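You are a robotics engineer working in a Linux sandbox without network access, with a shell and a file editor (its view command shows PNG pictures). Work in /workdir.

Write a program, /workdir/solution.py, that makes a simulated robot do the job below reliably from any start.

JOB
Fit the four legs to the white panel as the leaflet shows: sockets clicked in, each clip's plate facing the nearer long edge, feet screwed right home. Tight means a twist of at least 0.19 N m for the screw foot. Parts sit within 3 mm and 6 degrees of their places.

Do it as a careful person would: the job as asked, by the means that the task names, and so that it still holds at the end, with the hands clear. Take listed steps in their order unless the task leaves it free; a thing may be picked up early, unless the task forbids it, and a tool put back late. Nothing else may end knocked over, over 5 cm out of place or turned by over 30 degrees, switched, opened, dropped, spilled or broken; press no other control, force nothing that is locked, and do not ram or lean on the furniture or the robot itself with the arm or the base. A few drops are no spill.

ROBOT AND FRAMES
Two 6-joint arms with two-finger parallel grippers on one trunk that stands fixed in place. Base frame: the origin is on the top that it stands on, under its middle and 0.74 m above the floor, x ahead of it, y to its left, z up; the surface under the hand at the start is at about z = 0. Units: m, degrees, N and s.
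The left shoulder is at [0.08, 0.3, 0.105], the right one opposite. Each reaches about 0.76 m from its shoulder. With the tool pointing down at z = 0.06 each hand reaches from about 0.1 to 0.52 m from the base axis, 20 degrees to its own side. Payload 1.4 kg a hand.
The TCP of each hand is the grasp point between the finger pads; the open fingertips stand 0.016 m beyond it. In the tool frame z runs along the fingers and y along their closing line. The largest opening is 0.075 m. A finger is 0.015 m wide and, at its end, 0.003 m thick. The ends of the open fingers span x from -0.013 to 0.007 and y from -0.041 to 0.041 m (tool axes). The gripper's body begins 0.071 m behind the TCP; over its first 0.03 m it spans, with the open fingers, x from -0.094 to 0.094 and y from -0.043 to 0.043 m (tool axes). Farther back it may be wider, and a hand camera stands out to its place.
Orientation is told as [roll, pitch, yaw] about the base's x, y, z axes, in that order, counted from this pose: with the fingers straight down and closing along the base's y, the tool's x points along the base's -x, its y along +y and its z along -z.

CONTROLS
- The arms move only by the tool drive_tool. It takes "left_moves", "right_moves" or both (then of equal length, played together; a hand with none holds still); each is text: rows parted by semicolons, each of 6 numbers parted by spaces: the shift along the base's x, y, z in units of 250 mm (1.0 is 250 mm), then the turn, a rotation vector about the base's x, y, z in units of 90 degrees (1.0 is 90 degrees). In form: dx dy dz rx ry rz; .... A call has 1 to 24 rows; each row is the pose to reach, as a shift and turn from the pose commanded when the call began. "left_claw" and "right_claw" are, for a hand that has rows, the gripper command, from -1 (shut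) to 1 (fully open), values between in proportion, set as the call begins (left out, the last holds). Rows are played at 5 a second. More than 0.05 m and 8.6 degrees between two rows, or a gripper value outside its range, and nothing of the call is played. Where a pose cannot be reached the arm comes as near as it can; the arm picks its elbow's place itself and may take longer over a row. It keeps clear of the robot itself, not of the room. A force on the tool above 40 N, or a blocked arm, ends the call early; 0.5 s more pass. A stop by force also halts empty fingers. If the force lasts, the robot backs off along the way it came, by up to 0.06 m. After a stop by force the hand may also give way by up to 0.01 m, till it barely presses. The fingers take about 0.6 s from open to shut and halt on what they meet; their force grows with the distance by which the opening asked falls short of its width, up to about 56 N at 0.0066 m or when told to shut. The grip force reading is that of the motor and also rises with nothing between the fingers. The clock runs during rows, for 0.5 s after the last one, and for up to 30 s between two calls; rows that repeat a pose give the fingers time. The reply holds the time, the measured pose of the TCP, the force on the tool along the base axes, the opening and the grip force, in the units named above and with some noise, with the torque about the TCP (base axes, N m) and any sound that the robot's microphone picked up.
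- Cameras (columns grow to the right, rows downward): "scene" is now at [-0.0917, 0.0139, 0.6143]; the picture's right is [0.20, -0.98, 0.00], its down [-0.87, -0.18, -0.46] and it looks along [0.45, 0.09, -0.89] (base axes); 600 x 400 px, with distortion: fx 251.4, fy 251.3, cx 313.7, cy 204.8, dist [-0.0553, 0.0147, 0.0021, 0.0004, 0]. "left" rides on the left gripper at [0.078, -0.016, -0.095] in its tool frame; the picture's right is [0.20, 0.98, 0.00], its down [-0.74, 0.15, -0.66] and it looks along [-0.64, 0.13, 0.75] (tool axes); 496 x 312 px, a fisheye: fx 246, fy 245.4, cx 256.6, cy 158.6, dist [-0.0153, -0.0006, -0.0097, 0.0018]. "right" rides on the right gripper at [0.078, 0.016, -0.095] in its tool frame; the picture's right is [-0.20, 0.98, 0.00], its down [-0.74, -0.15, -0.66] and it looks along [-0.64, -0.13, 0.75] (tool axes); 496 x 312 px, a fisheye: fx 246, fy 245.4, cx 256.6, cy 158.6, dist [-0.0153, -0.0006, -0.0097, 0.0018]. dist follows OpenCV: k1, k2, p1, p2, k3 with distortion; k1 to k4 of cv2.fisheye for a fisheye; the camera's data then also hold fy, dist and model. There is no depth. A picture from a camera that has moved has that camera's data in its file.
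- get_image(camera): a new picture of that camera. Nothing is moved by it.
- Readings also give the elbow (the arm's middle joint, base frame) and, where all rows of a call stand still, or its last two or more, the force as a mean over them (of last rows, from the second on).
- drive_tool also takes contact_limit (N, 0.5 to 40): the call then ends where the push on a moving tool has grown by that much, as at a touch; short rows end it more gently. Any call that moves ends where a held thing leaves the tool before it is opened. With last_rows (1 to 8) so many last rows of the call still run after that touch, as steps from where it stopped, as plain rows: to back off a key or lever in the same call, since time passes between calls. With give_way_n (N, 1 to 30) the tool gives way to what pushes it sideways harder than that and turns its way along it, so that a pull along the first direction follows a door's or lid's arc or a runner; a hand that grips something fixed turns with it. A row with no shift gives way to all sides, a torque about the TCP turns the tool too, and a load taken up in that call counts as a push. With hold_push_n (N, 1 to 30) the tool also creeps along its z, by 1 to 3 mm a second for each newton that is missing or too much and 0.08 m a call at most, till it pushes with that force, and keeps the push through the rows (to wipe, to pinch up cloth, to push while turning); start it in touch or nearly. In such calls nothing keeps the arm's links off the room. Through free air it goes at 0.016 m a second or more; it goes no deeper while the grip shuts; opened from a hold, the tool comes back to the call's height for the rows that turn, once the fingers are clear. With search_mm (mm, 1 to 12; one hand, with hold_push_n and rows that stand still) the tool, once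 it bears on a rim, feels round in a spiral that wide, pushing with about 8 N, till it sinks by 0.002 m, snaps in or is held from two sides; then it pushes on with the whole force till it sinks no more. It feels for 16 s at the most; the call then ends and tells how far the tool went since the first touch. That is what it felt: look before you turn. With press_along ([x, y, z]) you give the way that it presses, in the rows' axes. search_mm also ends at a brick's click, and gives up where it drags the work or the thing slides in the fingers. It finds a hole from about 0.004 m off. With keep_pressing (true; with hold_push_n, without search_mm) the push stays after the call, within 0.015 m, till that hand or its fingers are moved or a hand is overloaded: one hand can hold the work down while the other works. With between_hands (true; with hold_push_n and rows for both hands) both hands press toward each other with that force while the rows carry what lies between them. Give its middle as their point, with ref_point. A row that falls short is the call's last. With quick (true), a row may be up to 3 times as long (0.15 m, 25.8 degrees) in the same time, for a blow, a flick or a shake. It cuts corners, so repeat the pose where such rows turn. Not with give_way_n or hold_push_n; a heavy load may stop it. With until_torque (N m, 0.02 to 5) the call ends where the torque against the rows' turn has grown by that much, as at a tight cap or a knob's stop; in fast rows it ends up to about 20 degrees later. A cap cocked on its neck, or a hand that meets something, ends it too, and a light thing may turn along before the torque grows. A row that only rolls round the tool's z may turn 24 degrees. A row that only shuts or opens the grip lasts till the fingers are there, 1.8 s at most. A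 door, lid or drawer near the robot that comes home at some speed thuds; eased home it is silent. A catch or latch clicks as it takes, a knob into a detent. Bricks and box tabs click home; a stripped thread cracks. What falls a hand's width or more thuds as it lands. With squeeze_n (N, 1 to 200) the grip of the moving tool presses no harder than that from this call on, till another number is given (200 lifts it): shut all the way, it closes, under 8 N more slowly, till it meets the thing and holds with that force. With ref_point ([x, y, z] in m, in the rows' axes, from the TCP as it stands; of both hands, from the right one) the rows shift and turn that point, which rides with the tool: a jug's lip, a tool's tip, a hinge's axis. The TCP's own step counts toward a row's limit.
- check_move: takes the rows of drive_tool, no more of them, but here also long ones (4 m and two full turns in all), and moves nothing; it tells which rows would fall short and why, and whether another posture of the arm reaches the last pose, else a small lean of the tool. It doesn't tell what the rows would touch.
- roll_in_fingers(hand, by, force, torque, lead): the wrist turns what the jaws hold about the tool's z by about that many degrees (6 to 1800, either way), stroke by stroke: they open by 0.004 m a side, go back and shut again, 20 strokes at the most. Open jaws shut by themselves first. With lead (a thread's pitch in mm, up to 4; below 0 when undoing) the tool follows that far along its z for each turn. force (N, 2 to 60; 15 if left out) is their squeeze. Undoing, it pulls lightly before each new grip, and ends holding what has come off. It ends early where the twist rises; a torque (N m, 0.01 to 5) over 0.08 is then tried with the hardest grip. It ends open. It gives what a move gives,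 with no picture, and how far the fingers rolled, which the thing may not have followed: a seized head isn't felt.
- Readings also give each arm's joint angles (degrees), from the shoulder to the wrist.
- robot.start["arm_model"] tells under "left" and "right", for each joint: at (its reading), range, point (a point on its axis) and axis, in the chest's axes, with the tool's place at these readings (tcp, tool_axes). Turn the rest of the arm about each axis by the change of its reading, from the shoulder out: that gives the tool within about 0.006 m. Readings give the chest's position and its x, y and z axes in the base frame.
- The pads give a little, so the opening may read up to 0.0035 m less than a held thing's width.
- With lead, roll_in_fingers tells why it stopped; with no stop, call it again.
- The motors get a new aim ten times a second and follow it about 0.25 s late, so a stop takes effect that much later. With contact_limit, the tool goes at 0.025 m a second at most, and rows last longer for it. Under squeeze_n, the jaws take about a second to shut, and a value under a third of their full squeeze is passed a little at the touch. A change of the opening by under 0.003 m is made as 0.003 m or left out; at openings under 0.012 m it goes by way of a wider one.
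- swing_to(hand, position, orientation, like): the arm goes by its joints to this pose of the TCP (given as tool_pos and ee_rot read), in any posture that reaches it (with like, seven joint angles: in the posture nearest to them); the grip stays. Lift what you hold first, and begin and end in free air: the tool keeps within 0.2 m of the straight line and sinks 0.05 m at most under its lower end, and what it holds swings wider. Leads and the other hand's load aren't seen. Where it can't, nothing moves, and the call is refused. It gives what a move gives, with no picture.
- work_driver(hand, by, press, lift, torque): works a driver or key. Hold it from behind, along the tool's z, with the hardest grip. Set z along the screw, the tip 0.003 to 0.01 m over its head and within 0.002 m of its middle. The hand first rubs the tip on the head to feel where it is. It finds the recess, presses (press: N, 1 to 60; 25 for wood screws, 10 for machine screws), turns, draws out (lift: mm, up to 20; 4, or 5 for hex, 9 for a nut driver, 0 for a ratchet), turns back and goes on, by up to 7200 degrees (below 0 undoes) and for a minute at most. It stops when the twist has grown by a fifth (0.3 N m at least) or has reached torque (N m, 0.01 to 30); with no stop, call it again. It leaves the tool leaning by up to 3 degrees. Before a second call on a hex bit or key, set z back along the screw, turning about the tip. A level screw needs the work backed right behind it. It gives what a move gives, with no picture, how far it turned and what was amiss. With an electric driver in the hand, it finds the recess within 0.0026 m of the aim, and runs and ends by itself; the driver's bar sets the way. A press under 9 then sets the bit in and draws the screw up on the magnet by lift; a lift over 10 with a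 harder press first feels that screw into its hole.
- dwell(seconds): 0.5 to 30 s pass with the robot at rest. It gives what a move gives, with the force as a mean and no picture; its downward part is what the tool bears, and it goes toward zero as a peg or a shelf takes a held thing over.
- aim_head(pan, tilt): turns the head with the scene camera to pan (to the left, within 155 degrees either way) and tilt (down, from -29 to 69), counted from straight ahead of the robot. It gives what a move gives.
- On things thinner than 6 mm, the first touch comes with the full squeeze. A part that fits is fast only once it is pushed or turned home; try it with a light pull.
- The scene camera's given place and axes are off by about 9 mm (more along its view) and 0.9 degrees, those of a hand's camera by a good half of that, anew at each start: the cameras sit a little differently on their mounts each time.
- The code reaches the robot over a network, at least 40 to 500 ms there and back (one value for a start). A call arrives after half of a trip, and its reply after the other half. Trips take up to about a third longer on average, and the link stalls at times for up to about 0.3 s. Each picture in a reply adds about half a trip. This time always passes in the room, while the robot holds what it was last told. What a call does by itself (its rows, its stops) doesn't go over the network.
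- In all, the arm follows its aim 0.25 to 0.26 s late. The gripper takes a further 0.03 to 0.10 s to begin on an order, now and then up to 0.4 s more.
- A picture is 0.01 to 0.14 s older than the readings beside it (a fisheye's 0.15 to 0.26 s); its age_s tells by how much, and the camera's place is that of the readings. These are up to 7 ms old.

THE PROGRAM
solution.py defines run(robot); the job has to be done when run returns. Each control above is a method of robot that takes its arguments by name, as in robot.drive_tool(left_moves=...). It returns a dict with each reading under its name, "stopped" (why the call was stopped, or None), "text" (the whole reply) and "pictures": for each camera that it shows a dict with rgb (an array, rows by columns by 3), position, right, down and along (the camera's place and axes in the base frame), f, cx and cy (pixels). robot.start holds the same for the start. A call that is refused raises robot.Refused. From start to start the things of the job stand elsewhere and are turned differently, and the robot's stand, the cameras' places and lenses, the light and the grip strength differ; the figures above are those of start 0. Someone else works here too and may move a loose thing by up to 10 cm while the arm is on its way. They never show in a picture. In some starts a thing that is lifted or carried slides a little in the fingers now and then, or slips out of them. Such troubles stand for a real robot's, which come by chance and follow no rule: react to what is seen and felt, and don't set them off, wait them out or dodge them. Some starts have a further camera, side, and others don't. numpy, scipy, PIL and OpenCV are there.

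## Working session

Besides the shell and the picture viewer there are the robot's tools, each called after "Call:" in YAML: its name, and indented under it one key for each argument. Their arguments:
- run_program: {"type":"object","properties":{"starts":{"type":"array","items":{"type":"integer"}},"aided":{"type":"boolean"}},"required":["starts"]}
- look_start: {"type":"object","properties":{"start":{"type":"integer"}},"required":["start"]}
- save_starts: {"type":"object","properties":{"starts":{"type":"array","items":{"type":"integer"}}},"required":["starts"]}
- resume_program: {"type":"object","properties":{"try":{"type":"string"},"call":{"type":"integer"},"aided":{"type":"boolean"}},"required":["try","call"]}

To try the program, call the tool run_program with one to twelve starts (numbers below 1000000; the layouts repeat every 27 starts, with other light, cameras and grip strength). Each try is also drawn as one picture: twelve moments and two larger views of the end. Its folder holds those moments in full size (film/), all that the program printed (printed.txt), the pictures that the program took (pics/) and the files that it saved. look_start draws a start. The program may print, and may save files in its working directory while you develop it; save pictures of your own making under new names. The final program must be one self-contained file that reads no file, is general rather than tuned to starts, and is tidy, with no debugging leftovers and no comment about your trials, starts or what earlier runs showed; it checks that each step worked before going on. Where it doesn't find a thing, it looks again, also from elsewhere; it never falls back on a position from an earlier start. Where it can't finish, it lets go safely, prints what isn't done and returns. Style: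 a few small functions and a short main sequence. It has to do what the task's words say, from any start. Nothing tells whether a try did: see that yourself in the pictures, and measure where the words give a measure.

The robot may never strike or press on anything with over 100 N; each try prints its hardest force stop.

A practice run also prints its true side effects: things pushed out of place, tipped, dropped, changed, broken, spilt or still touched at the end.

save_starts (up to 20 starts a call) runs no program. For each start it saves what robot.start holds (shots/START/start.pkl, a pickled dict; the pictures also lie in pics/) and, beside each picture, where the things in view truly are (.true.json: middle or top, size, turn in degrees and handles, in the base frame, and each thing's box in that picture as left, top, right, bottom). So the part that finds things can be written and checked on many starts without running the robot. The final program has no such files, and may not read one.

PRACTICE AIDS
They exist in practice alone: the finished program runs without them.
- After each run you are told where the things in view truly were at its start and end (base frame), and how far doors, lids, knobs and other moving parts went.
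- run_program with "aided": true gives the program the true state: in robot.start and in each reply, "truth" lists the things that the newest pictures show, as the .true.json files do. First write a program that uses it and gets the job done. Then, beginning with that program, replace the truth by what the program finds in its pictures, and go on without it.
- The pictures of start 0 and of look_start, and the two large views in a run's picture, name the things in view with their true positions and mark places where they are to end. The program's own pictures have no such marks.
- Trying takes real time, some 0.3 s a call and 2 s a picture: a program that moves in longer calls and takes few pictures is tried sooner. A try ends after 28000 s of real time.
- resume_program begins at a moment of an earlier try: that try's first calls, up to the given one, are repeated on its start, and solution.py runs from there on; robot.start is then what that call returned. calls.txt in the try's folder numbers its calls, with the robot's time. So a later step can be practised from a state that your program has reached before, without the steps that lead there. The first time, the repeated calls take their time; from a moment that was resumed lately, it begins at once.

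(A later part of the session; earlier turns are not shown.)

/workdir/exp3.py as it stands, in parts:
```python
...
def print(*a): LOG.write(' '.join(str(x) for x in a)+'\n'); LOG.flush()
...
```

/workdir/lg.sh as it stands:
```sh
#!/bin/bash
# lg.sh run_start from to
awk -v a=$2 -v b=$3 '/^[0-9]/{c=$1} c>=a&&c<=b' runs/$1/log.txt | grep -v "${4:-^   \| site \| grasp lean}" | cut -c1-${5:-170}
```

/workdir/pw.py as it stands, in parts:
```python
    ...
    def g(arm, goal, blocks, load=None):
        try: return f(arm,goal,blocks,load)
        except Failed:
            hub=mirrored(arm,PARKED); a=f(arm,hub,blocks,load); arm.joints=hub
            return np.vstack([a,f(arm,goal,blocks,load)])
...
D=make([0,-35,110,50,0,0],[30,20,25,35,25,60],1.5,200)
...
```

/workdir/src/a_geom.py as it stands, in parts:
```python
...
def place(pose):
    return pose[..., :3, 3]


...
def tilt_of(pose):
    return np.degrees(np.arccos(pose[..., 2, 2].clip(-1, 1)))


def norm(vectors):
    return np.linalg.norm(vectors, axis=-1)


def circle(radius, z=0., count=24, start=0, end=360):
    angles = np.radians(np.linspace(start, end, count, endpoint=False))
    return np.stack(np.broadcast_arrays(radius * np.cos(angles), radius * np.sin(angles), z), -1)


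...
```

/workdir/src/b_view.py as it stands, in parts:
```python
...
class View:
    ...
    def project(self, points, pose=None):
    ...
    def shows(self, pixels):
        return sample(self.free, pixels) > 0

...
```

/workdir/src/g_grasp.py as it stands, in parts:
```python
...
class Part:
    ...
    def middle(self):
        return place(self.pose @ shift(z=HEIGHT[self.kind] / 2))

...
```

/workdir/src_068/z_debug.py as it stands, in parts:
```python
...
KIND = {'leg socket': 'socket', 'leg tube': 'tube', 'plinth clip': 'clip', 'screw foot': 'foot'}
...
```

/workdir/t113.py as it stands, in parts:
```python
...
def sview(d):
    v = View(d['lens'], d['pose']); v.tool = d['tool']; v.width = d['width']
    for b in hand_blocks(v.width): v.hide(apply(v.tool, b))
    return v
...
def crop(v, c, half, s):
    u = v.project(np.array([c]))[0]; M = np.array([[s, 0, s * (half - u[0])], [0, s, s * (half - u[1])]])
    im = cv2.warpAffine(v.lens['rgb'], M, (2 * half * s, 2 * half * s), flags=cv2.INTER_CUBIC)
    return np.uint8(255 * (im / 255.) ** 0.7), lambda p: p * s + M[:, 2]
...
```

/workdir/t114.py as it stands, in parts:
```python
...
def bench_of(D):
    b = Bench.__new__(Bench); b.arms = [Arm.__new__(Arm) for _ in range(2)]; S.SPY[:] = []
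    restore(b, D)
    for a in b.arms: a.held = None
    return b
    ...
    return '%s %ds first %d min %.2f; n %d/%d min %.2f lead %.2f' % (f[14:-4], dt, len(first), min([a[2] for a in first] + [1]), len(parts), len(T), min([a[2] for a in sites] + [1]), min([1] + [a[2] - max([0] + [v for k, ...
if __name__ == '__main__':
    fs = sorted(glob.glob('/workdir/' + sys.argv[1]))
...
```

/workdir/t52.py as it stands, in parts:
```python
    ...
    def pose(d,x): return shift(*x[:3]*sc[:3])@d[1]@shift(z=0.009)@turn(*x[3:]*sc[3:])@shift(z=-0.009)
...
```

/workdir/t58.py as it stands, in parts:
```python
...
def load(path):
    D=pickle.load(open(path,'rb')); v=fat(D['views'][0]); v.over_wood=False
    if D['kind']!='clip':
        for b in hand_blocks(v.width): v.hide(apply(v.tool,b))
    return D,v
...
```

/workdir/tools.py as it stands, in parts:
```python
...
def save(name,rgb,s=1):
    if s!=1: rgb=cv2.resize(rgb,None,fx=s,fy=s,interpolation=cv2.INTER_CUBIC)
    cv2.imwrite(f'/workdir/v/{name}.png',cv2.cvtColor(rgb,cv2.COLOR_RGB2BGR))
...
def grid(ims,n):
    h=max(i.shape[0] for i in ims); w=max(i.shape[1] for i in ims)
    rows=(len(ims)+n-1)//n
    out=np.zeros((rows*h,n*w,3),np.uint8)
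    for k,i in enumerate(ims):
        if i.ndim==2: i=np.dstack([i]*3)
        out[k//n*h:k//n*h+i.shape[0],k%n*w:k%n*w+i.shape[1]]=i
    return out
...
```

Call:
run_program:
  starts: [405,406,407,408,409,410,411,412,413,414,427,428]
  aided: true

```text
start 405: the program ran to its end; ended at 1198 s after 881 calls; force stops 0; side effects: none; picture: runs/072_start405/film.png
truly, at the start (base frame, m): leg tube middle [0.125, 0.189, 0.048], turned -131.0 degrees; plinth clip middle [0.259, -0.095, 0.035], turned -90.0 degrees; leg tube middle [0.393, 0.677, 0.048], turned 156.0 degrees; plinth clip middle [0.262, -0.171, 0.035], turned -80.0 degrees; leg tube middle [0.189, 0.696, 0.048], turned 146.0 degrees; plinth clip middle [0.259, -0.245, 0.035], turned -90.0 degrees; leg tube middle [0.482, 0.544, 0.048], turned 68.0 degrees; plinth clip middle [0.287, -0.333, 0.038], turned 174.0 degrees; leg socket middle [0.293, 0.329, 0.02], turned -53.0 degrees; screw foot middle [0.409, -0.085, 0.02], turned 80.0 degrees; screw foot middle [0.209, -0.016, 0.019], turned 143.0 degrees; leg socket middle [0.357, 0.473, 0.034], turned 44.0 degrees; screw foot middle [0.435, -0.28, 0.019], turned 100.0 degrees; leg socket middle [0.265, 0.62, 0.034], turned -90.0 degrees; screw foot middle [0.369, -0.441, 0.019], turned -101.0 degrees; leaflet middle [0.641, 0.038, 0.133], turned -105.0 degrees
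truly, at the end (base frame, m): leg tube middle [0.125, 0.189, 0.048], turned -131.0 degrees; plinth clip middle [0.259, 0.25, 0.055], turned -83.0 degrees; leg tube middle [0.393, 0.677, 0.048], turned 156.0 degrees; plinth clip middle [0.262, -0.171, 0.035], turned -80.0 degrees; leg tube middle [0.265, 0.25, 0.071], turned -71.0 degrees; plinth clip middle [0.259, -0.245, 0.035], turned -90.0 degrees; leg tube middle [0.482, 0.544, 0.048], turned 68.0 degrees; plinth clip middle [0.287, -0.333, 0.038], turned 174.0 degrees; leg socket middle [0.293, 0.329, 0.02], turned -53.0 degrees; screw foot middle [0.265, 0.25, 0.123], turned 42.0 degrees; leg socket middle [0.169, 0.42, 0.02], turned 172.0 degrees; screw foot middle [0.209, -0.016, 0.019], turned 143.0 degrees; leg socket middle [0.265, 0.25, 0.026], turned 35.0 degrees; screw foot middle [0.435, -0.28, 0.019], turned 100.0 degrees; screw foot middle [0.369, -0.441, 0.019], turned -101.0 degrees
Looking again, as it was dropped.
socket ok
Looking again, as it was dropped.
tube ok
Looking again, as it was dropped.
clip ok
Looking again, as it was dropped.
foot ok

start 406: the program ran to its end; ended at 1288 s after 1066 calls; force stops 0; side effects: none; picture: runs/072_start406/film.png
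truly, at the start (base frame, m): leg tube middle [0.365, 0.413, 0.048], turned 115.0 degrees; plinth clip middle [0.209, -0.045, 0.035], turned -90.0 degrees; leg tube middle [0.036, 0.451, 0.048], turned 155.0 degrees; plinth clip middle [0.209, -0.122, 0.035], turned -95.0 degrees; leg tube middle [0.41, 0.733, 0.048], turned -107.0 degrees; plinth clip middle [0.286, -0.103, 0.035], turned 51.0 degrees; leg tube middle [0.034, 0.535, 0.048], turned -38.0 degrees; plinth clip middle [0.228, -0.202, 0.039], turned -92.0 degrees; leg socket middle [0.215, 0.445, 0.034], turned -90.0 degrees; screw foot middle [0.178, 0.029, 0.019], turned 92.0 degrees; leg socket middle [0.215, 0.52, 0.034], turned -90.0 degrees; screw foot middle [0.505, -0.023, 0.019], turned -2.0 degrees; leg socket middle [0.136, 0.652, 0.02], turned -175.0 degrees; screw foot middle [0.408, -0.22, 0.019], turned 113.0 degrees; leg socket middle [0.217, 0.75, 0.02], turned 136.0 degrees; screw foot middle [0.099, -0.091, 0.019], turned -165.0 degrees
truly, at the end (base frame, m): leg tube middle [0.216, 0.1, 0.071], turned 57.0 degrees; plinth clip middle [0.065, 0.123, 0.009], turned 67.0 degrees; leg tube middle [0.036, 0.451, 0.048], turned 155.0 degrees; plinth clip middle [0.209, -0.122, 0.035], turned -95.0 degrees; leg tube middle [0.41, 0.733, 0.048], turned -107.0 degrees; plinth clip middle [0.209, 0.1, 0.056], turned -87.0 degrees; leg tube middle [0.034, 0.535, 0.048], turned -38.0 degrees; plinth clip middle [0.228, -0.202, 0.039], turned -92.0 degrees; leg socket middle [0.215, 0.445, 0.034], turned -90.0 degrees; screw foot middle [0.216, 0.1, 0.124], turned -159.0 degrees; leg socket middle [0.215, 0.1, 0.027], turned 165.0 degrees; screw foot middle [0.505, -0.023, 0.019], turned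 -2.0 degrees; leg socket middle [0.136, 0.652, 0.02], turned -175.0 degrees; screw foot middle [0.408, -0.22, 0.019], turned 113.0 degrees; leg socket middle [0.217, 0.75, 0.02], turned 136.0 degrees; screw foot middle [0.099, -0.091, 0.019], turned -165.0 degrees
Looking again, as it was dropped.
socket ok
Looking again, as it was dropped.
tube ok
Looking again, as it was dropped.
Looking again, as no clip can be got to its place.
clip ok
Looking again, as it was dropped.
foot ok

start 407: the program ran to its end; ended at 2362 s after 1836 calls; force stops 0; side effects: none; picture: runs/072_start407/film.png
truly, at the start (base frame, m): leg tube middle [0.428, 0.298, 0.048], turned 135.0 degrees; plinth clip middle [0.282, -0.154, 0.039], turned -47.0 degrees; leg tube middle [0.265, 0.266, 0.048], turned -169.0 degrees; plinth clip middle [0.259, -0.22, 0.035], turned -90.0 degrees; leg tube middle [0.339, 0.628, 0.048], turned 139.0 degrees; plinth clip middle [0.259, -0.295, 0.035], turned -90.0 degrees; leg tube middle [0.417, 0.519, 0.048], turned -153.0 degrees; plinth clip middle [0.243, -0.367, 0.038], turned 66.0 degrees; leg socket middle [0.194, 0.376, 0.02], turned -50.0 degrees; screw foot middle [0.099, 0.07, 0.019], turned 176.0 degrees; leg socket middle [0.157, 0.47, 0.02], turned 157.0 degrees; screw foot middle [0.183, -0.448, 0.019], turned -111.0 degrees; leg socket middle [0.265, 0.495, 0.034], turned -90.0 degrees; screw foot middle [0.375, -0.436, 0.019], turned -88.0 degrees; leg socket middle [0.264, 0.662, 0.02], turned 140.0 degrees; screw foot middle [0.418, -0.3, 0.019], turned -53.0 degrees
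truly, at the end (base frame, m): leg tube middle [0.266, 0.201, 0.071], turned 126.0 degrees; plinth clip middle [0.256, -0.137, 0.039], turned -5.0 degrees; leg tube middle [0.265, 0.266, 0.048], turned -169.0 degrees; plinth clip middle [0.261, -0.221, 0.035], turned -100.0 degrees; leg tube middle [0.339, 0.628, 0.048], turned 139.0 degrees; plinth clip middle [0.259, 0.2, 0.055], turned -82.0 degrees; leg tube middle [0.417, 0.519, 0.048], turned -153.0 degrees; plinth clip middle [0.19, 0.016, 0.009], turned -22.0 degrees; leg socket middle [0.194, 0.376, 0.02], turned -50.0 degrees; screw foot middle [0.266, 0.201, 0.124], turned 21.0 degrees; screw foot middle [0.183, -0.448, 0.019], turned -111.0 degrees; leg socket middle [0.265, 0.2, 0.026], turned -171.0 degrees; screw foot middle [0.375, -0.436, 0.019], turned -88.0 degrees; leg socket middle [0.264, 0.662, 0.02], turned 140.0 degrees; screw foot middle [0.418, -0.3, 0.019], turned -53.0 degrees
Looking again, as it was dropped.
socket ok
Looking again, as it was dropped.
tube ok
Looking again, as it was dropped.
Looking again, as no clip can be got to its place.
Looking again, as no clip can be got to its place.
clip LOST no clip can be got to its place
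Looking again, as a clip is no longer where it was.
Looking again, as a clip does not go into its place.
Looking again, as it was dropped.
foot ok

start 408: the program ran to its end; ended at 2376 s after 1520 calls; force stops 0; side effects: none; picture: runs/072_start408/film.png
truly, at the start (base frame, m): leg tube middle [0.452, 0.433, 0.048], turned -132.0 degrees; plinth clip middle [0.28, 0.001, 0.039], turned -123.0 degrees; leg tube middle [0.208, 0.772, 0.048], turned 98.0 degrees; plinth clip middle [0.259, -0.071, 0.035], turned -88.0 degrees; leg tube middle [0.453, 0.497, 0.048], turned -51.0 degrees; plinth clip middle [0.289, -0.151, 0.038], turned 168.0 degrees; leg tube middle [0.178, 0.469, 0.048], turned -167.0 degrees; plinth clip middle [0.26, -0.218, 0.035], turned -89.0 degrees; leg socket middle [0.265, 0.495, 0.034], turned -90.0 degrees; screw foot middle [0.074, 0.15, 0.019], turned 122.0 degrees; leg socket middle [0.265, 0.57, 0.034], turned -90.0 degrees; screw foot middle [0.225, -0.293, 0.019], turned -60.0 degrees; leg socket middle [0.425, 0.642, 0.02], turned -80.0 degrees; screw foot middle [0.429, -0.12, 0.019], turned 121.0 degrees; leg socket middle [0.383, 0.812, 0.02], turned -79.0 degrees; screw foot middle [0.074, -0.116, 0.019], turned 43.0 degrees
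truly, at the end (base frame, m): leg tube middle [0.452, 0.433, 0.048], turned -132.0 degrees; plinth clip middle [0.259, 0.349, 0.055], turned 98.0 degrees; leg tube middle [0.265, 0.35, 0.071], turned 45.0 degrees; plinth clip middle [0.259, -0.071, 0.035], turned -88.0 degrees; leg tube middle [0.453, 0.497, 0.048], turned -51.0 degrees; plinth clip middle [0.289, -0.151, 0.038], turned 168.0 degrees; leg tube middle [0.196, 0.36, 0.016], turned 178.0 degrees; plinth clip middle [0.26, -0.218, 0.035], turned -89.0 degrees; leg socket middle [0.265, 0.35, 0.026], turned -74.0 degrees; screw foot middle [0.074, 0.15, 0.019], turned 122.0 degrees; leg socket middle [0.352, 0.469, 0.046], turned -73.0 degrees; screw foot middle [0.225, -0.293, 0.019], turned -60.0 degrees; leg socket middle [0.425, 0.642, 0.02], turned -80.0 degrees; screw foot middle [0.265, 0.35, 0.123], turned -166.0 degrees; leg socket middle [0.383, 0.812, 0.02], turned -79.0 degrees; screw foot middle [0.074, -0.116, 0.019], turned 43.0 degrees
Looking again, as it was dropped.
Looking again, as the fingers met something at a socket.
Looking again, as a socket is no longer where it was.
socket LOST a socket is no longer where it was
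Looking again, as it was dropped.
Looking again, as no tube can be got to its place.
Looking again, as no tube can be got to its place.
tube LOST no tube can be got to its place
Looking again, as it was dropped.
Looking again, as the fingers met something at a clip.
Looking again, as the fingers met something at a clip.
clip ok
Looking again, as it was dropped.
foot ok

start 409: the program ran to its end; ended at 1684 s after 1192 calls; force stops 0; side effects: none; picture: runs/072_start409/film.png
truly, at the start (base frame, m): leg tube middle [0.073, 0.478, 0.048], turned 74.0 degrees; plinth clip middle [0.277, -0.048, 0.035], turned 52.0 degrees; leg tube middle [0.366, 0.472, 0.048], turned 73.0 degrees; plinth clip middle [0.253, -0.133, 0.035], turned 2.0 degrees; leg tube middle [0.294, 0.764, 0.048], turned -115.0 degrees; plinth clip middle [0.209, -0.195, 0.035], turned -90.0 degrees; leg tube middle [0.461, 0.581, 0.048], turned -64.0 degrees; plinth clip middle [0.199, -0.262, 0.039], turned 43.0 degrees; leg socket middle [0.237, 0.375, 0.02], turned -146.0 degrees; screw foot middle [0.321, 0.029, 0.019], turned 96.0 degrees; leg socket middle [0.215, 0.52, 0.034], turned -90.0 degrees; screw foot middle [0.107, 0.119, 0.019], turned 33.0 degrees; leg socket middle [0.387, 0.579, 0.02], turned -103.0 degrees; screw foot middle [0.45, -0.223, 0.019], turned 87.0 degrees; leg socket middle [0.215, 0.67, 0.034], turned -90.0 degrees; screw foot middle [0.258, -0.345, 0.019], turned -32.0 degrees
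truly, at the end (base frame, m): leg tube middle [0.073, 0.478, 0.048], turned 74.0 degrees; plinth clip middle [0.277, -0.048, 0.035], turned 52.0 degrees; leg tube middle [0.429, 0.267, 0.016], turned 0.0 degrees; plinth clip middle [0.208, 0.098, 0.056], turned -83.0 degrees; leg tube middle [0.215, 0.099, 0.072], turned 131.0 degrees; plinth clip middle [0.209, -0.195, 0.035], turned -90.0 degrees; leg tube middle [0.461, 0.581, 0.048], turned -64.0 degrees; plinth clip middle [0.199, -0.262, 0.039], turned 43.0 degrees; leg socket middle [0.237, 0.375, 0.02], turned -146.0 degrees; screw foot middle [0.321, 0.029, 0.019], turned 96.0 degrees; leg socket middle [0.215, 0.1, 0.027], turned 150.0 degrees; screw foot middle [0.107, 0.119, 0.019], turned 33.0 degrees; leg socket middle [0.387, 0.579, 0.02], turned -103.0 degrees; screw foot middle [0.22, 0.025, 0.019], turned 162.0 degrees; leg socket middle [0.215, 0.67, 0.034], turned -90.0 degrees; screw foot middle [0.258, -0.345, 0.019], turned -32.0 degrees
Looking again, as it was dropped.
socket ok
Looking again, as it was dropped.
Looking again, as no tube can be got to its place.
Looking again, as no tube can be got to its place.
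tube LOST no tube can be got to its place
Looking again, as it was dropped.
clip ok
Looking again, as it was dropped.
Looking again, as a foot is no longer where it was.
Looking again, as a foot is no longer where it was.
foot LOST a foot is no longer where it was

start 410: the program ran to its end; ended at 1362 s after 1044 calls; force stops 0; side effects: none; picture: runs/072_start410/film.png
truly, at the start (base frame, m): leg tube middle [0.362, 0.613, 0.048], turned 151.0 degrees; plinth clip middle [0.254, -0.146, 0.035], turned -83.0 degrees; leg tube middle [-0.018, 0.365, 0.048], turned 134.0 degrees; plinth clip middle [0.208, -0.217, 0.035], turned -86.0 degrees; leg tube middle [0.401, 0.313, 0.048], turned -42.0 degrees; plinth clip middle [0.209, -0.295, 0.035], turned -90.0 degrees; leg tube middle [0.06, 0.537, 0.048], turned 78.0 degrees; plinth clip middle [0.209, -0.37, 0.035], turned -90.0 degrees; leg socket middle [0.231, 0.291, 0.022], turned -171.0 degrees; screw foot middle [0.147, -0.005, 0.019], turned 135.0 degrees; leg socket middle [0.215, 0.42, 0.034], turned -90.0 degrees; screw foot middle [0.421, -0.09, 0.019], turned -72.0 degrees; leg socket middle [0.215, 0.495, 0.034], turned -90.0 degrees; screw foot middle [0.334, -0.439, 0.019], turned 38.0 degrees; leg socket middle [0.392, 0.537, 0.02], turned -44.0 degrees; screw foot middle [0.224, -0.494, 0.019], turned -84.0 degrees
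truly, at the end (base frame, m): leg tube middle [0.362, 0.613, 0.048], turned 151.0 degrees; plinth clip middle [0.209, 0.199, 0.055], turned -83.0 degrees; leg tube middle [-0.018, 0.365, 0.048], turned 134.0 degrees; plinth clip middle [0.208, -0.217, 0.035], turned -86.0 degrees; leg tube middle [0.216, 0.2, 0.071], turned -73.0 degrees; plinth clip middle [0.209, -0.295, 0.035], turned -90.0 degrees; plinth clip middle [0.209, -0.37, 0.035], turned -90.0 degrees; leg socket middle [0.231, 0.291, 0.022], turned -171.0 degrees; screw foot middle [0.147, -0.005, 0.019], turned 135.0 degrees; leg socket middle [0.215, 0.42, 0.034], turned -90.0 degrees; screw foot middle [0.216, 0.2, 0.124], turned -57.0 degrees; leg socket middle [0.215, 0.2, 0.026], turned -160.0 degrees; screw foot middle [0.334, -0.439, 0.019], turned 38.0 degrees; leg socket middle [0.392, 0.537, 0.02], turned -44.0 degrees; screw foot middle [0.224, -0.494, 0.019], turned -84.0 degrees
Looking again, as it was dropped.
socket ok
Looking again, as it was dropped.
tube ok
Looking again, as it was dropped.
Looking again, as a clip cannot be set down.
clip ok
Looking again, as it was dropped.
foot ok

start 411: the program ran to its end; ended at 1379 s after 1103 calls; force stops 0; side effects: none; picture: runs/072_start411/film.png
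truly, at the start (base frame, m): leg tube middle [0.116, 0.205, 0.048], turned 169.0 degrees; plinth clip middle [0.244, -0.103, 0.038], turned 1.0 degrees; leg tube middle [0.164, 0.482, 0.048], turned -18.0 degrees; plinth clip middle [0.256, -0.17, 0.035], turned -85.0 degrees; leg tube middle [0.49, 0.657, 0.048], turned -20.0 degrees; plinth clip middle [0.259, -0.245, 0.035], turned -90.0 degrees; leg tube middle [0.208, 0.394, 0.048], turned -118.0 degrees; plinth clip middle [0.323, -0.265, 0.035], turned -7.0 degrees; leg socket middle [0.429, 0.379, 0.02], turned 88.0 degrees; screw foot middle [0.146, -0.21, 0.019], turned 166.0 degrees; leg socket middle [0.265, 0.47, 0.034], turned -90.0 degrees; screw foot middle [0.531, -0.249, 0.019], turned 33.0 degrees; leg socket middle [0.437, 0.512, 0.02], turned 26.0 degrees; screw foot middle [0.412, -0.145, 0.02], turned -142.0 degrees; leg socket middle [0.35, 0.682, 0.021], turned 169.0 degrees; screw foot middle [0.208, -0.026, 0.019], turned 163.0 degrees
truly, at the end (base frame, m): leg tube middle [0.116, 0.205, 0.048], turned 169.0 degrees; plinth clip middle [0.538, -0.006, 0.009], turned -171.0 degrees; leg tube middle [0.265, 0.25, 0.071], turned 142.0 degrees; plinth clip middle [0.256, -0.17, 0.035], turned -85.0 degrees; leg tube middle [0.49, 0.657, 0.048], turned -20.0 degrees; plinth clip middle [0.259, -0.245, 0.035], turned -90.0 degrees; leg tube middle [0.208, 0.394, 0.048], turned -118.0 degrees; plinth clip middle [0.259, 0.25, 0.055], turned -84.0 degrees; leg socket middle [0.429, 0.379, 0.02], turned 88.0 degrees; screw foot middle [0.146, -0.21, 0.019], turned 166.0 degrees; leg socket middle [0.265, 0.25, 0.026], turned -120.0 degrees; screw foot middle [0.531, -0.249, 0.019],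 turned 33.0 degrees; leg socket middle [0.437, 0.512, 0.02], turned 26.0 degrees; screw foot middle [0.412, -0.145, 0.02], turned -142.0 degrees; screw foot middle [0.265, 0.25, 0.123], turned -47.0 degrees
Looking again, as it was dropped.
socket ok
Looking again, as it was dropped.
tube ok
Looking again, as it was dropped.
Looking again, as no clip can be got to its place.
clip ok
Looking again, as it was dropped.
foot ok

start 412: the program ran to its end; ended at 2033 s after 1226 calls; force stops 1, the hardest at 40 N; side effects: none; picture: runs/072_start412/film.png
truly, at the start (base frame, m): leg tube middle [0.49, 0.425, 0.048], turned 150.0 degrees; plinth clip middle [0.269, -0.014, 0.038], turned 85.0 degrees; leg tube middle [0.18, 0.437, 0.048], turned -167.0 degrees; plinth clip middle [0.259, -0.07, 0.035], turned -90.0 degrees; leg tube middle [0.112, 0.444, 0.048], turned 41.0 degrees; plinth clip middle [0.249, -0.186, 0.035], turned -88.0 degrees; leg tube middle [0.51, 0.512, 0.048], turned -174.0 degrees; plinth clip middle [0.336, -0.228, 0.035], turned 7.0 degrees; leg socket middle [0.265, 0.495, 0.034], turned -90.0 degrees; screw foot middle [0.412, -0.124, 0.02], turned 54.0 degrees; leg socket middle [0.206, 0.593, 0.022], turned -14.0 degrees; screw foot middle [0.448, 0.068, 0.019], turned -31.0 degrees; leg socket middle [0.172, 0.688, 0.02], turned 102.0 degrees; screw foot middle [0.44, -0.284, 0.019], turned 31.0 degrees; leg socket middle [0.233, 0.815, 0.02], turned -116.0 degrees; screw foot middle [0.115, 0.068, 0.019], turned 149.0 degrees
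truly, at the end (base frame, m): leg tube middle [0.29, 0.418, 0.028], turned 36.0 degrees; plinth clip middle [0.247, 0.067, 0.009], turned -85.0 degrees; leg tube middle [0.18, 0.437, 0.048], turned -167.0 degrees; plinth clip middle [0.26, 0.349, 0.055], turned -82.0 degrees; leg tube middle [0.112, 0.444, 0.048], turned 41.0 degrees; plinth clip middle [0.249, -0.186, 0.035], turned -88.0 degrees; leg tube middle [0.265, 0.35, 0.071], turned 173.0 degrees; plinth clip middle [0.336, -0.228, 0.035], turned 7.0 degrees; leg socket middle [0.265, 0.35, 0.026], turned 4.0 degrees; screw foot middle [0.412, -0.124, 0.02], turned 54.0 degrees; leg socket middle [0.206, 0.593, 0.022], turned -14.0 degrees; screw foot middle [0.452, 0.0, 0.019], turned 37.0 degrees; leg socket middle [0.172, 0.688, 0.02], turned 102.0 degrees; screw foot middle [0.44, -0.284, 0.019], turned 31.0 degrees; leg socket middle [0.233, 0.815, 0.02], turned -116.0 degrees; screw foot middle [0.115, 0.068, 0.019], turned 149.0 degrees
Looking again, as it was dropped.
socket ok
Looking again, as it was dropped.
Looking again, as the fingers met something at a tube.
Looking again, as no tube can be got to its place.
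tube LOST the fingers met something at a tube
Looking again, as it was dropped.
clip ok
Looking again, as it was dropped.
Looking again, as the fingers met something at a foot.
Looking again, as the fingers met something at a foot.
foot LOST no foot can be got to its place

start 413: the program ran to its end; ended at 1286 s after 1079 calls; force stops 0; side effects: none; picture: runs/072_start413/film.png
truly, at the start (base frame, m): leg tube middle [0.361, 0.748, 0.048], turned 137.0 degrees; plinth clip middle [0.259, -0.095, 0.035], turned -90.0 degrees; leg tube middle [0.531, 0.551, 0.048], turned 33.0 degrees; plinth clip middle [0.259, -0.17, 0.035], turned -90.0 degrees; leg tube middle [0.539, 0.398, 0.048], turned -154.0 degrees; plinth clip middle [0.259, -0.245, 0.035], turned -90.0 degrees; leg tube middle [0.523, 0.631, 0.048], turned -78.0 degrees; plinth clip middle [0.252, -0.321, 0.04], turned 90.0 degrees; leg socket middle [0.206, 0.381, 0.022], turned 178.0 degrees; screw foot middle [0.292, -0.022, 0.019], turned -95.0 degrees; leg socket middle [0.164, 0.533, 0.02], turned -28.0 degrees; screw foot middle [0.117, 0.036, 0.019], turned 131.0 degrees; leg socket middle [0.191, 0.618, 0.02], turned 0.0 degrees; leg socket middle [0.261, 0.689, 0.02], turned -15.0 degrees; screw foot middle [0.174, -0.183, 0.019], turned 13.0 degrees; leaflet middle [0.638, 0.135, 0.133], turned -100.0 degrees
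truly, at the end (base frame, m): leg tube middle [0.361, 0.748, 0.048], turned 137.0 degrees; plinth clip middle [0.26, 0.249, 0.055], turned 99.0 degrees; leg tube middle [0.265, 0.25, 0.071], turned -8.0 degrees; plinth clip middle [0.259, -0.17, 0.035], turned -90.0 degrees; leg tube middle [0.567, 0.367, 0.016], turned -11.0 degrees; plinth clip middle [0.259, -0.245, 0.035], turned -90.0 degrees; leg tube middle [0.523, 0.631, 0.048], turned -78.0 degrees; plinth clip middle [0.252, -0.321, 0.04], turned 90.0 degrees; leg socket middle [0.206, 0.381, 0.022], turned 178.0 degrees; screw foot middle [0.294, -0.02, 0.019], turned -95.0 degrees; leg socket middle [0.265, 0.25, 0.026], turned -125.0 degrees; screw foot middle [0.265, 0.25, 0.123], turned -168.0 degrees; leg socket middle [0.191, 0.618, 0.02], turned 0.0 degrees; screw foot middle [0.176, -0.41, 0.019], turned 91.0 degrees; screw foot middle [0.174, -0.183, 0.019], turned 13.0 degrees
Looking again, as it was dropped.
socket ok
Looking again, as it was dropped.
Looking again, as no tube can be got to its place.
Looking again, as no tube can be got to its place.
tube LOST no tube can be got to its place
Looking again, as it was dropped.
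clip ok
Looking again, as it was dropped.
foot ok

start 414: the program ran to its end; ended at 1271 s after 1039 calls; force stops 0; side effects: none; picture: runs/072_start414/film.png
truly, at the start (base frame, m): leg tube middle [0.298, 0.333, 0.048], turned -41.0 degrees; plinth clip middle [0.271, -0.088, 0.04], turned -49.0 degrees; leg tube middle [0.474, 0.537, 0.048], turned -174.0 degrees; plinth clip middle [0.259, -0.17, 0.035], turned -90.0 degrees; leg tube middle [0.152, 0.211, 0.048], turned 30.0 degrees; plinth clip middle [0.261, -0.243, 0.035], turned -97.0 degrees; leg tube middle [0.422, 0.453, 0.048], turned -27.0 degrees; plinth clip middle [0.259, -0.32, 0.035], turned -90.0 degrees; leg socket middle [0.265, 0.395, 0.034], turned -90.0 degrees; screw foot middle [0.412, -0.156, 0.02], turned 100.0 degrees; leg socket middle [0.18, 0.438, 0.02], turned 64.0 degrees; screw foot middle [0.436, -0.273, 0.019], turned -121.0 degrees; leg socket middle [0.17, 0.572, 0.02], turned -15.0 degrees; screw foot middle [0.161, -0.185, 0.019], turned 54.0 degrees; leg socket middle [0.244, 0.677, 0.023], turned -173.0 degrees; screw foot middle [0.432, -0.08, 0.019], turned 102.0 degrees
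truly, at the end (base frame, m): leg tube middle [0.266, 0.25, 0.071], turned -65.0 degrees; plinth clip middle [0.259, 0.249, 0.055], turned 97.0 degrees; leg tube middle [0.474, 0.537, 0.048], turned -174.0 degrees; plinth clip middle [0.259, -0.17, 0.035], turned -90.0 degrees; leg tube middle [0.152, 0.211, 0.048], turned 30.0 degrees; plinth clip middle [0.261, -0.243, 0.035], turned -97.0 degrees; leg tube middle [0.471, 0.341, 0.016], turned 129.0 degrees; plinth clip middle [0.259, -0.32, 0.035], turned -90.0 degrees; leg socket middle [0.265, 0.395, 0.034], turned -90.0 degrees; screw foot middle [0.412, -0.156, 0.02], turned 100.0 degrees; leg socket middle [0.18, 0.438, 0.02], turned 64.0 degrees; screw foot middle [0.436, -0.273, 0.019], turned -121.0 degrees; leg socket middle [0.265, 0.25, 0.026], turned -77.0 degrees; screw foot middle [0.161, -0.185, 0.019], turned 54.0 degrees; leg socket middle [0.244, 0.677, 0.023], turned -173.0 degrees; screw foot middle [0.266, 0.251, 0.123], turned 10.0 degrees
Looking again, as it was dropped.
socket ok
Looking again, as it was dropped.
Looking again, as no tube can be got to its place.
Looking again, as no tube can be got to its place.
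tube LOST no tube can be got to its place
Looking again, as it was dropped.
clip ok
Looking again, as it was dropped.
foot ok

start 427: the program ran to its end; ended at 1518 s after 1068 calls; force stops 0; side effects: none; picture: runs/072_start427/film.png
truly, at the start (base frame, m): leg tube middle [0.551, 0.442, 0.048], turned 93.0 degrees; plinth clip middle [0.259, 0.005, 0.035], turned -90.0 degrees; leg tube middle [0.168, 0.509, 0.048], turned 114.0 degrees; plinth clip middle [0.261, -0.069, 0.035], turned -87.0 degrees; leg tube middle [0.386, 0.436, 0.048], turned -42.0 degrees; plinth clip middle [0.278, -0.136, 0.038], turned 155.0 degrees; leg tube middle [0.564, 0.716, 0.048], turned -162.0 degrees; plinth clip middle [0.317, -0.211, 0.035], turned -82.0 degrees; leg socket middle [0.265, 0.495, 0.034], turned -90.0 degrees; screw foot middle [0.448, -0.104, 0.019], turned 22.0 degrees; leg socket middle [0.192, 0.603, 0.02], turned 168.0 degrees; screw foot middle [0.305, 0.083, 0.02], turned -27.0 degrees; leg socket middle [0.193, 0.695, 0.02], turned -127.0 degrees; screw foot middle [0.479, 0.038, 0.019], turned 141.0 degrees; leg socket middle [0.316, 0.811, 0.02], turned 119.0 degrees; screw foot middle [0.102, 0.045, 0.019], turned 33.0 degrees
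truly, at the end (base frame, m): leg tube middle [0.551, 0.442, 0.048], turned 93.0 degrees; plinth clip middle [0.259, 0.149, 0.055], turned 98.0 degrees; leg tube middle [0.265, 0.15, 0.071], turned -2.0 degrees; plinth clip middle [0.261, -0.069, 0.035], turned -87.0 degrees; leg tube middle [0.386, 0.436, 0.048], turned -42.0 degrees; plinth clip middle [0.278, -0.136, 0.038], turned 155.0 degrees; leg tube middle [0.564, 0.716, 0.048], turned -162.0 degrees; plinth clip middle [0.317, -0.211, 0.035], turned -82.0 degrees; leg socket middle [0.265, 0.15, 0.026], turned -116.0 degrees; screw foot middle [0.448, -0.104, 0.019], turned 22.0 degrees; leg socket middle [0.192, 0.603, 0.02], turned 168.0 degrees; screw foot middle [0.306, 0.08, 0.02], turned -26.0 degrees; leg socket middle [0.193, 0.695, 0.02], turned -127.0 degrees; screw foot middle [0.265, 0.15, 0.123], turned 52.0 degrees; leg socket middle [0.316, 0.811, 0.02], turned 119.0 degrees; screw foot middle [0.102, 0.045, 0.019], turned 33.0 degrees
Looking again, as it was dropped.
Looking again, as a socket is no longer where it was.
socket ok
Looking again, as it was dropped.
tube ok
Looking again, as it was dropped.
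clip ok
Looking again, as it was dropped.
foot ok

start 428: the program ran to its end; ended at 1265 s after 1034 calls; force stops 0; side effects: none; picture: runs/072_start428/film.png
truly, at the start (base frame, m): leg tube middle [0.459, 0.35, 0.048], turned 72.0 degrees; plinth clip middle [0.259, -0.095, 0.035], turned -90.0 degrees; leg tube middle [0.301, 0.341, 0.048], turned -77.0 degrees; plinth clip middle [0.232, -0.161, 0.036], turned 14.0 degrees; leg tube middle [0.179, 0.303, 0.048], turned -105.0 degrees; plinth clip middle [0.259, -0.245, 0.035], turned -90.0 degrees; leg tube middle [0.499, 0.52, 0.048], turned -35.0 degrees; plinth clip middle [0.259, -0.32, 0.035], turned -90.0 degrees; screw foot middle [0.553, -0.151, 0.019], turned 28.0 degrees; leg socket middle [0.16, 0.502, 0.02], turned 137.0 degrees; screw foot middle [0.192, -0.021, 0.019], turned -1.0 degrees; leg socket middle [0.171, 0.592, 0.02], turned 105.0 degrees; screw foot middle [0.234, -0.402, 0.019], turned 141.0 degrees; leg socket middle [0.209, 0.688, 0.02], turned 83.0 degrees; screw foot middle [0.06, -0.122, 0.019], turned -77.0 degrees; leaflet middle [0.603, 0.223, 0.133], turned -90.0 degrees
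truly, at the end (base frame, m): leg tube middle [0.267, 0.25, 0.071], turned 56.0 degrees; plinth clip middle [0.26, 0.25, 0.056], turned -82.0 degrees; leg tube middle [0.292, 0.337, 0.028], turned 94.0 degrees; plinth clip middle [0.232, -0.161, 0.036], turned 14.0 degrees; leg tube middle [0.179, 0.303, 0.048], turned -105.0 degrees; plinth clip middle [0.259, -0.245, 0.035], turned -90.0 degrees; leg tube middle [0.499, 0.52, 0.048], turned -35.0 degrees; plinth clip middle [0.259, -0.32, 0.035], turned -90.0 degrees; leg socket middle [0.152, 0.381, 0.02], turned 85.0 degrees; screw foot middle [0.553, -0.151, 0.019], turned 28.0 degrees; screw foot middle [0.268, 0.25, 0.124], turned 62.0 degrees; leg socket middle [0.265, 0.25, 0.027], turned 72.0 degrees; screw foot middle [0.234, -0.402, 0.019], turned 141.0 degrees; leg socket middle [0.209, 0.688, 0.02], turned 83.0 degrees; screw foot middle [0.06, -0.122, 0.019], turned -77.0 degrees
Looking again, as it was dropped.
Looking again, as no socket can be got to its place.
Looking again, as no socket can be got to its place.
socket ok
Looking again, as it was dropped.
tube ok
Looking again, as it was dropped.
clip ok
Looking again, as it was dropped.
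foot ok
```

```bash
cd /workdir; for s in 405 406 407 408 409 410 411 412 413 414 427 428; do echo "== $s"; awk '/ DROP /{on=1; printf "%s DROP %s:", $1, $3} on&&/ move /{printf " [%s r%.0f %s]", substr($8,1,1), $7, ($5=="None"?"relay":"leg")} on&&/grasp lean/{l=$4} on&&/ shut /{printf " lean %s", l} on&&/FAILED/&&!/was dropped/{$2=""; printf " {%s}", $0} /DROPPED IN/{printf " DROPPED-IN"} / drag /{printf " DRAG"} /RESULT/{print " => " $3; on=0}' runs/072_start$s/log.txt | cut -c1-420; done
```

```text
== 405
175 DROP socket: [l r2 leg] lean 10 => ok
347 DROP tube: [l r32 relay] lean 85 [l r9 leg] lean 50 => ok
552 DROP clip: [l r5 leg] lean 15 => ok
734 DROP foot: [l r4 leg] lean 50 => ok
== 406
182 DROP socket: [l r2 leg] lean 10 => ok
347 DROP tube: [l r28 relay] lean 125 [r r5 leg] [l r29 relay] lean 95 [l r10 relay] lean 60 [l r0 leg] lean 20 => ok
622 DROP clip: DRAG {739  no clip can be got to its place} [r r4 leg] lean 30 => ok
909 DROP foot: [r r6 leg] lean 65 => ok
== 407
184 DROP socket: [l r1 leg] lean 10 => ok
362 DROP tube: [l r25 relay] lean -95 [r r6 leg] lean 50 => ok
608 DROP clip: DRAG {719  no clip can be got to its place} DRAG {829  no clip can be got to its place} [r r25 relay] DRAG {951  no clip can be got to its place} => lost
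1681 DROP foot: [l r6 leg] lean 45 => ok
== 408
176 DROP socket: [l r2 leg] [l r26 relay] {294  the fingers met something at a socket} [l r2 leg] {385  a socket is no longer where it was} [l r2 leg] {491  a socket is no longer where it was} => lost
569 DROP tube: [l r36 relay] {670  no tube can be got to its place} {765  no tube can be got to its place} {858  no tube can be got to its place} => lost
936 DROP clip: [l r11 leg] {1034  the fingers met something at a clip} [l r14 leg] {1144  the fingers met something at a clip} [l r17 leg] lean 15 => ok
1326 DROP foot: [r r13 relay] lean 70 [l r2 leg] lean 45 => ok
== 409
176 DROP socket: [l r2 leg] lean 10 => ok
340 DROP tube: {426  no tube can be got to its place} {522  no tube can be got to its place} {615  no tube can be got to its place} => lost
706 DROP clip: [r r3 leg] lean 30 => ok
882 DROP foot: [r r2 leg] {980  a foot is no longer where it was} [r r2 leg] [r r25 relay] [l r28 relay] {1088  a foot is no longer where it was} [r r3 leg] {1186  a foot is no longer where it was} => lost
== 410
177 DROP socket: [l r2 leg] lean 5 => ok
346 DROP tube: [l r0 leg] lean 20 => ok
507 DROP clip: [r r18 relay] lean -45 {632  a clip cannot be set down} [l r30 relay] lean 55 [r r22 relay] lean -35 [l r7 leg] lean 15 => ok
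895 DROP foot: [l r0 leg] lean 25 => ok
== 411
176 DROP socket: [l r3 leg] lean 0 => ok
339 DROP tube: [l r25 relay] lean -110 [l r7 leg] lean 50 => ok
581 DROP clip: DRAG {696  no clip can be got to its place} [r r13 relay] lean 0 [l r6 leg] lean 10 => ok
912 DROP foot: [l r33 relay] lean 145 [l r7 leg] lean 35 => ok
== 412
179 DROP socket: [l r2 leg] lean 10 => ok
343 DROP tube: [l r27 relay] {439  the fingers met something at a tube} {533  no tube can be got to its place} [l r25 relay] {641  the fingers met something at a tube} => lost
722 DROP clip: [l r1 leg] lean 15 => ok
916 DROP foot: [r r37 relay] {1023  the fingers met something at a foot} [r r42 relay] {1123  the fingers met something at a foot} {1220  no foot can be got to its place} => lost
== 413
177 DROP socket: [l r2 leg] lean 0 => ok
340 DROP tube: {426  no tube can be got to its place} {522  no tube can be got to its place} {615  no tube can be got to its place} => lost
709 DROP clip: [r r16 relay] lean 20 [l r2 leg] lean 20 => ok
928 DROP foot: [l r0 leg] lean 25 => ok
== 414
183 DROP socket: [l r2 leg] lean 10 => ok
348 DROP tube: {434  no tube can be got to its place} {530  no tube can be got to its place} {623  no tube can be got to its place} => lost
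702 DROP clip: [l r6 leg] lean 10 => ok
887 DROP foot: [l r5 leg] lean -20 => ok
== 427
178 DROP socket: [l r2 leg] {275  a socket is no longer where it was} [l r2 leg] lean 20 => ok
458 DROP tube: [l r36 relay] lean 95 [l r15 relay] lean 60 [l r0 leg] lean 25 => ok
704 DROP clip: [r r12 leg] lean 35 => ok
910 DROP foot: [r r7 leg] lean 45 => ok
== 428
176 DROP socket: [l r7 leg] {276  no socket can be got to its place} [l r7 leg] {370  no socket can be got to its place} [l r7 leg] lean -20 => ok
545 DROP tube: [l r0 leg] lean 25 => ok
711 DROP clip: [l r6 leg] lean 10 => ok
888 DROP foot: [l r0 leg] lean 25 => ok
```

```bash
cd /workdir && cat > t121.py <<'E'
from t114 import *
CASES = [(408, 'socket', 264, (0.352, 0.469, 0.046)), (408, 'tube', 765, (0.196, 0.36, 0.016)), (409, 'tube', 426, (0.429, 0.267, 0.016)), (409, 'foot', 970, (0.22, 0.025, 0.019)), (412, 'tube', 430, (0.29, 0.418, 0.028)),
         (412, 'foot', 1010, (0.452, 0, 0.019)), (413, 'tube', 426, (0.567, 0.367, 0.016)), (414, 'tube', 434, (0.471, 0.341, 0.016)), (407, 'clip', 719, (0.19, 0.016, 0.009))]
def survey_at(s, call):
    fs = sorted(glob.glob('/workdir/runs/072_start%d/survey_*.pkl' % s), key=lambda f: abs(int(f.split('_')[-1][:-4]) - call)); return fs[0]
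if __name__ == '__main__':
    ims = []
    for s, kind, call, c in CASES:
        f = survey_at(s, call); D = pickle.load(open(f, 'rb')); V = [sview(x) for x in D['views']]
        t = min(D['truth'], key=lambda t: norm(np.subtract(t['centre'], c)) + (KIND.get(t['name']) != kind)); c = np.array(t['centre'])
        n = int(f.split('_')[-1][:-4]); st = min(glob.glob('/workdir/runs/072_start%d/state_*.pkl' % s), key=lambda g: abs(int(g.split('_')[-1][:-4]) - n))
        b = bench_of(pickle.load(open(st, 'rb'))); p = min(b.loose, key=lambda p: norm(p.middle - c))
        print(s, kind, n, t['centre'], t['tilt'], '| found', p.kind, p.middle.round(3), round(tilt_of(p.pose)), p.pose[:3, 2].round(2))
        ok = sorted([v for v in V if v.shows(v.project(circle(0.03) + c)).mean() > 0.9], key=lambda v: norm(place(v.pose) - c))[:3]
        ims += [crop(v, c, 70, 1)[0] if 0 else cv2.resize(crop(v, c, 70, 2)[0], (220, 220)) for v in ok] + [np.zeros((220, 220, 3), np.uint8)] * (3 - len(ok))
    tools.save('g', tools.grid(ims + [np.zeros((220, 220, 3), np.uint8)] * 3, 6))
E
python t121.py; ./lg.sh 072_start408 262 300 | cut -c1-200 | grep -v "site\|^ *\(socket\|tube\|clip\|foot\) " | head -30;  ./lg.sh 072_start409 965 1090 | cut -c1-200 | grep -v "site\|^ *\(socket\|tube\|clip\|foot\) " | head -30
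```

```text
408 socket 268 [0.352, 0.469, 0.046] 180 | found socket [0.362 0.467 0.049] 34 [-0.37 -0.42  0.83]
408 tube 764 [0.196, 0.36, 0.016] 90 | found tube [0.206 0.359 0.017] 91 [-0.05 -1.   -0.02]
409 tube 425 [0.429, 0.267, 0.016] 90 | found tube [0.435 0.275 0.018] 93 [ 0.03 -1.   -0.05]
409 foot 975 [0.22, 0.025, 0.019] 180 | found foot [0.236 0.029 0.001] 1 [0.   0.01 1.  ]
412 tube 425 [0.29, 0.417, 0.028] 106 | found tube [0.263 0.444 0.023] 89 [-1.    0.01  0.02]
412 foot 1007 [0.452, 0.0, 0.019] 180 | found foot [ 0.439 -0.002  0.018] 179 [ 0.   -0.02 -1.  ]
413 tube 425 [0.567, 0.367, 0.016] 90 | found tube [0.568 0.375 0.016] 93 [ 0.21  0.98 -0.05]
414 tube 433 [0.471, 0.341, 0.016] 90 | found tube [0.457 0.348 0.013] 88 [-0.78 -0.62  0.03]
407 clip 702 [0.19, 0.016, 0.009] 0 | found clip [0.178 0.022 0.008] 1 [ 0.02 -0.01  1.  ]
268 shared
268 shared
268 survey
269 CHECKPOINT
269 move socket leg 3 risk 1.573 left [0.3624 0.4674 0.0492] direct
274   look 0.3628 [0.348 0.451 0.054] tilt 29 | ok off [ -4 -18   8] tilt 180 yaw -73
277   look 0.3337 [0.362 0.467 0.048] tilt 36 | ok off [10 -2  2] tilt 180 yaw -73
280   look 0.3304 [0.363 0.467 0.048] tilt 115 | ok off [10 -2  2] tilt 180 yaw -73
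280 move socket leg None risk 25.78 left [0.3625 0.4674 0.0475] (array([0.2972, 0.2341, 0.0485]), array([-0.5, -0.8, -0.3]))
284   look 0.4893 [0.363 0.467 0.049] tilt 126 | ok off [11 -2  3] tilt 180 yaw -73
287   look 0.4188 [0.363 0.467 0.048] tilt 122 | ok off [11 -2  2] tilt 180 yaw -73
290   look 0.3756 [0.364 0.467 0.047] tilt 120 | ok off [12 -2  1] tilt 180 yaw -73
294   met 0.3458 0.4883 0.03031 [-3.1  7.5  8.1]
294 FAILED the fingers met something at a socket
975 shared
975 shared
975 ends 0.1453 -0.3098
975 survey
976 CHECKPOINT
976 move foot leg 2 risk 2.494 right [0.2365 0.029  0.0013] direct
980   look 0.3128 [0.242 0.007 0.045] tilt 56 | ok off [ 22 -18  26] tilt 180 yaw 162
980 FAILED a foot is no longer where it was
1066 shared
1066 shared
1066 ends 0.7708 -0.2523
1066 survey
1067 CHECKPOINT
1067 move foot leg 2 risk 2.355 right [0.2357 0.0282 0.0055] direct
1071   look 0.3537 [0.243 0.035 0.02 ] tilt 94 | ok off [23 10  1] tilt 180 yaw 162
1071 move foot leg None risk 25.32 right [0.3361 0.0338 0.0435] (array([0.2996, 0.1565, 0.0467]), array([ 0. ,  1. , -0.1]))
1076   look 0.6696 [0.341 0.033 0.046] tilt 177 | ok off [20  4 26] tilt 0 yaw 96
1079   look 0.6682 [0.341 0.033 0.024] tilt 0 | ok off [20  4  5] tilt 0 yaw 96
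1079 move foot leg None risk 27.58 left [0.2433 0.0349 0.0203] (array([0.3546, 0.16  , 0.0269]), array([0. , 0.8, 0.5]))
1085   look 0.3477 [0.237 0.036 0.015] tilt 56 | ok off [18 11 -4] tilt 180 yaw 162
1088   look 0.244 [0.238 0.039 0.026] tilt 63 | ok off [18 14  7] tilt 180 yaw 162
1088 FAILED a foot is no longer where it was
```

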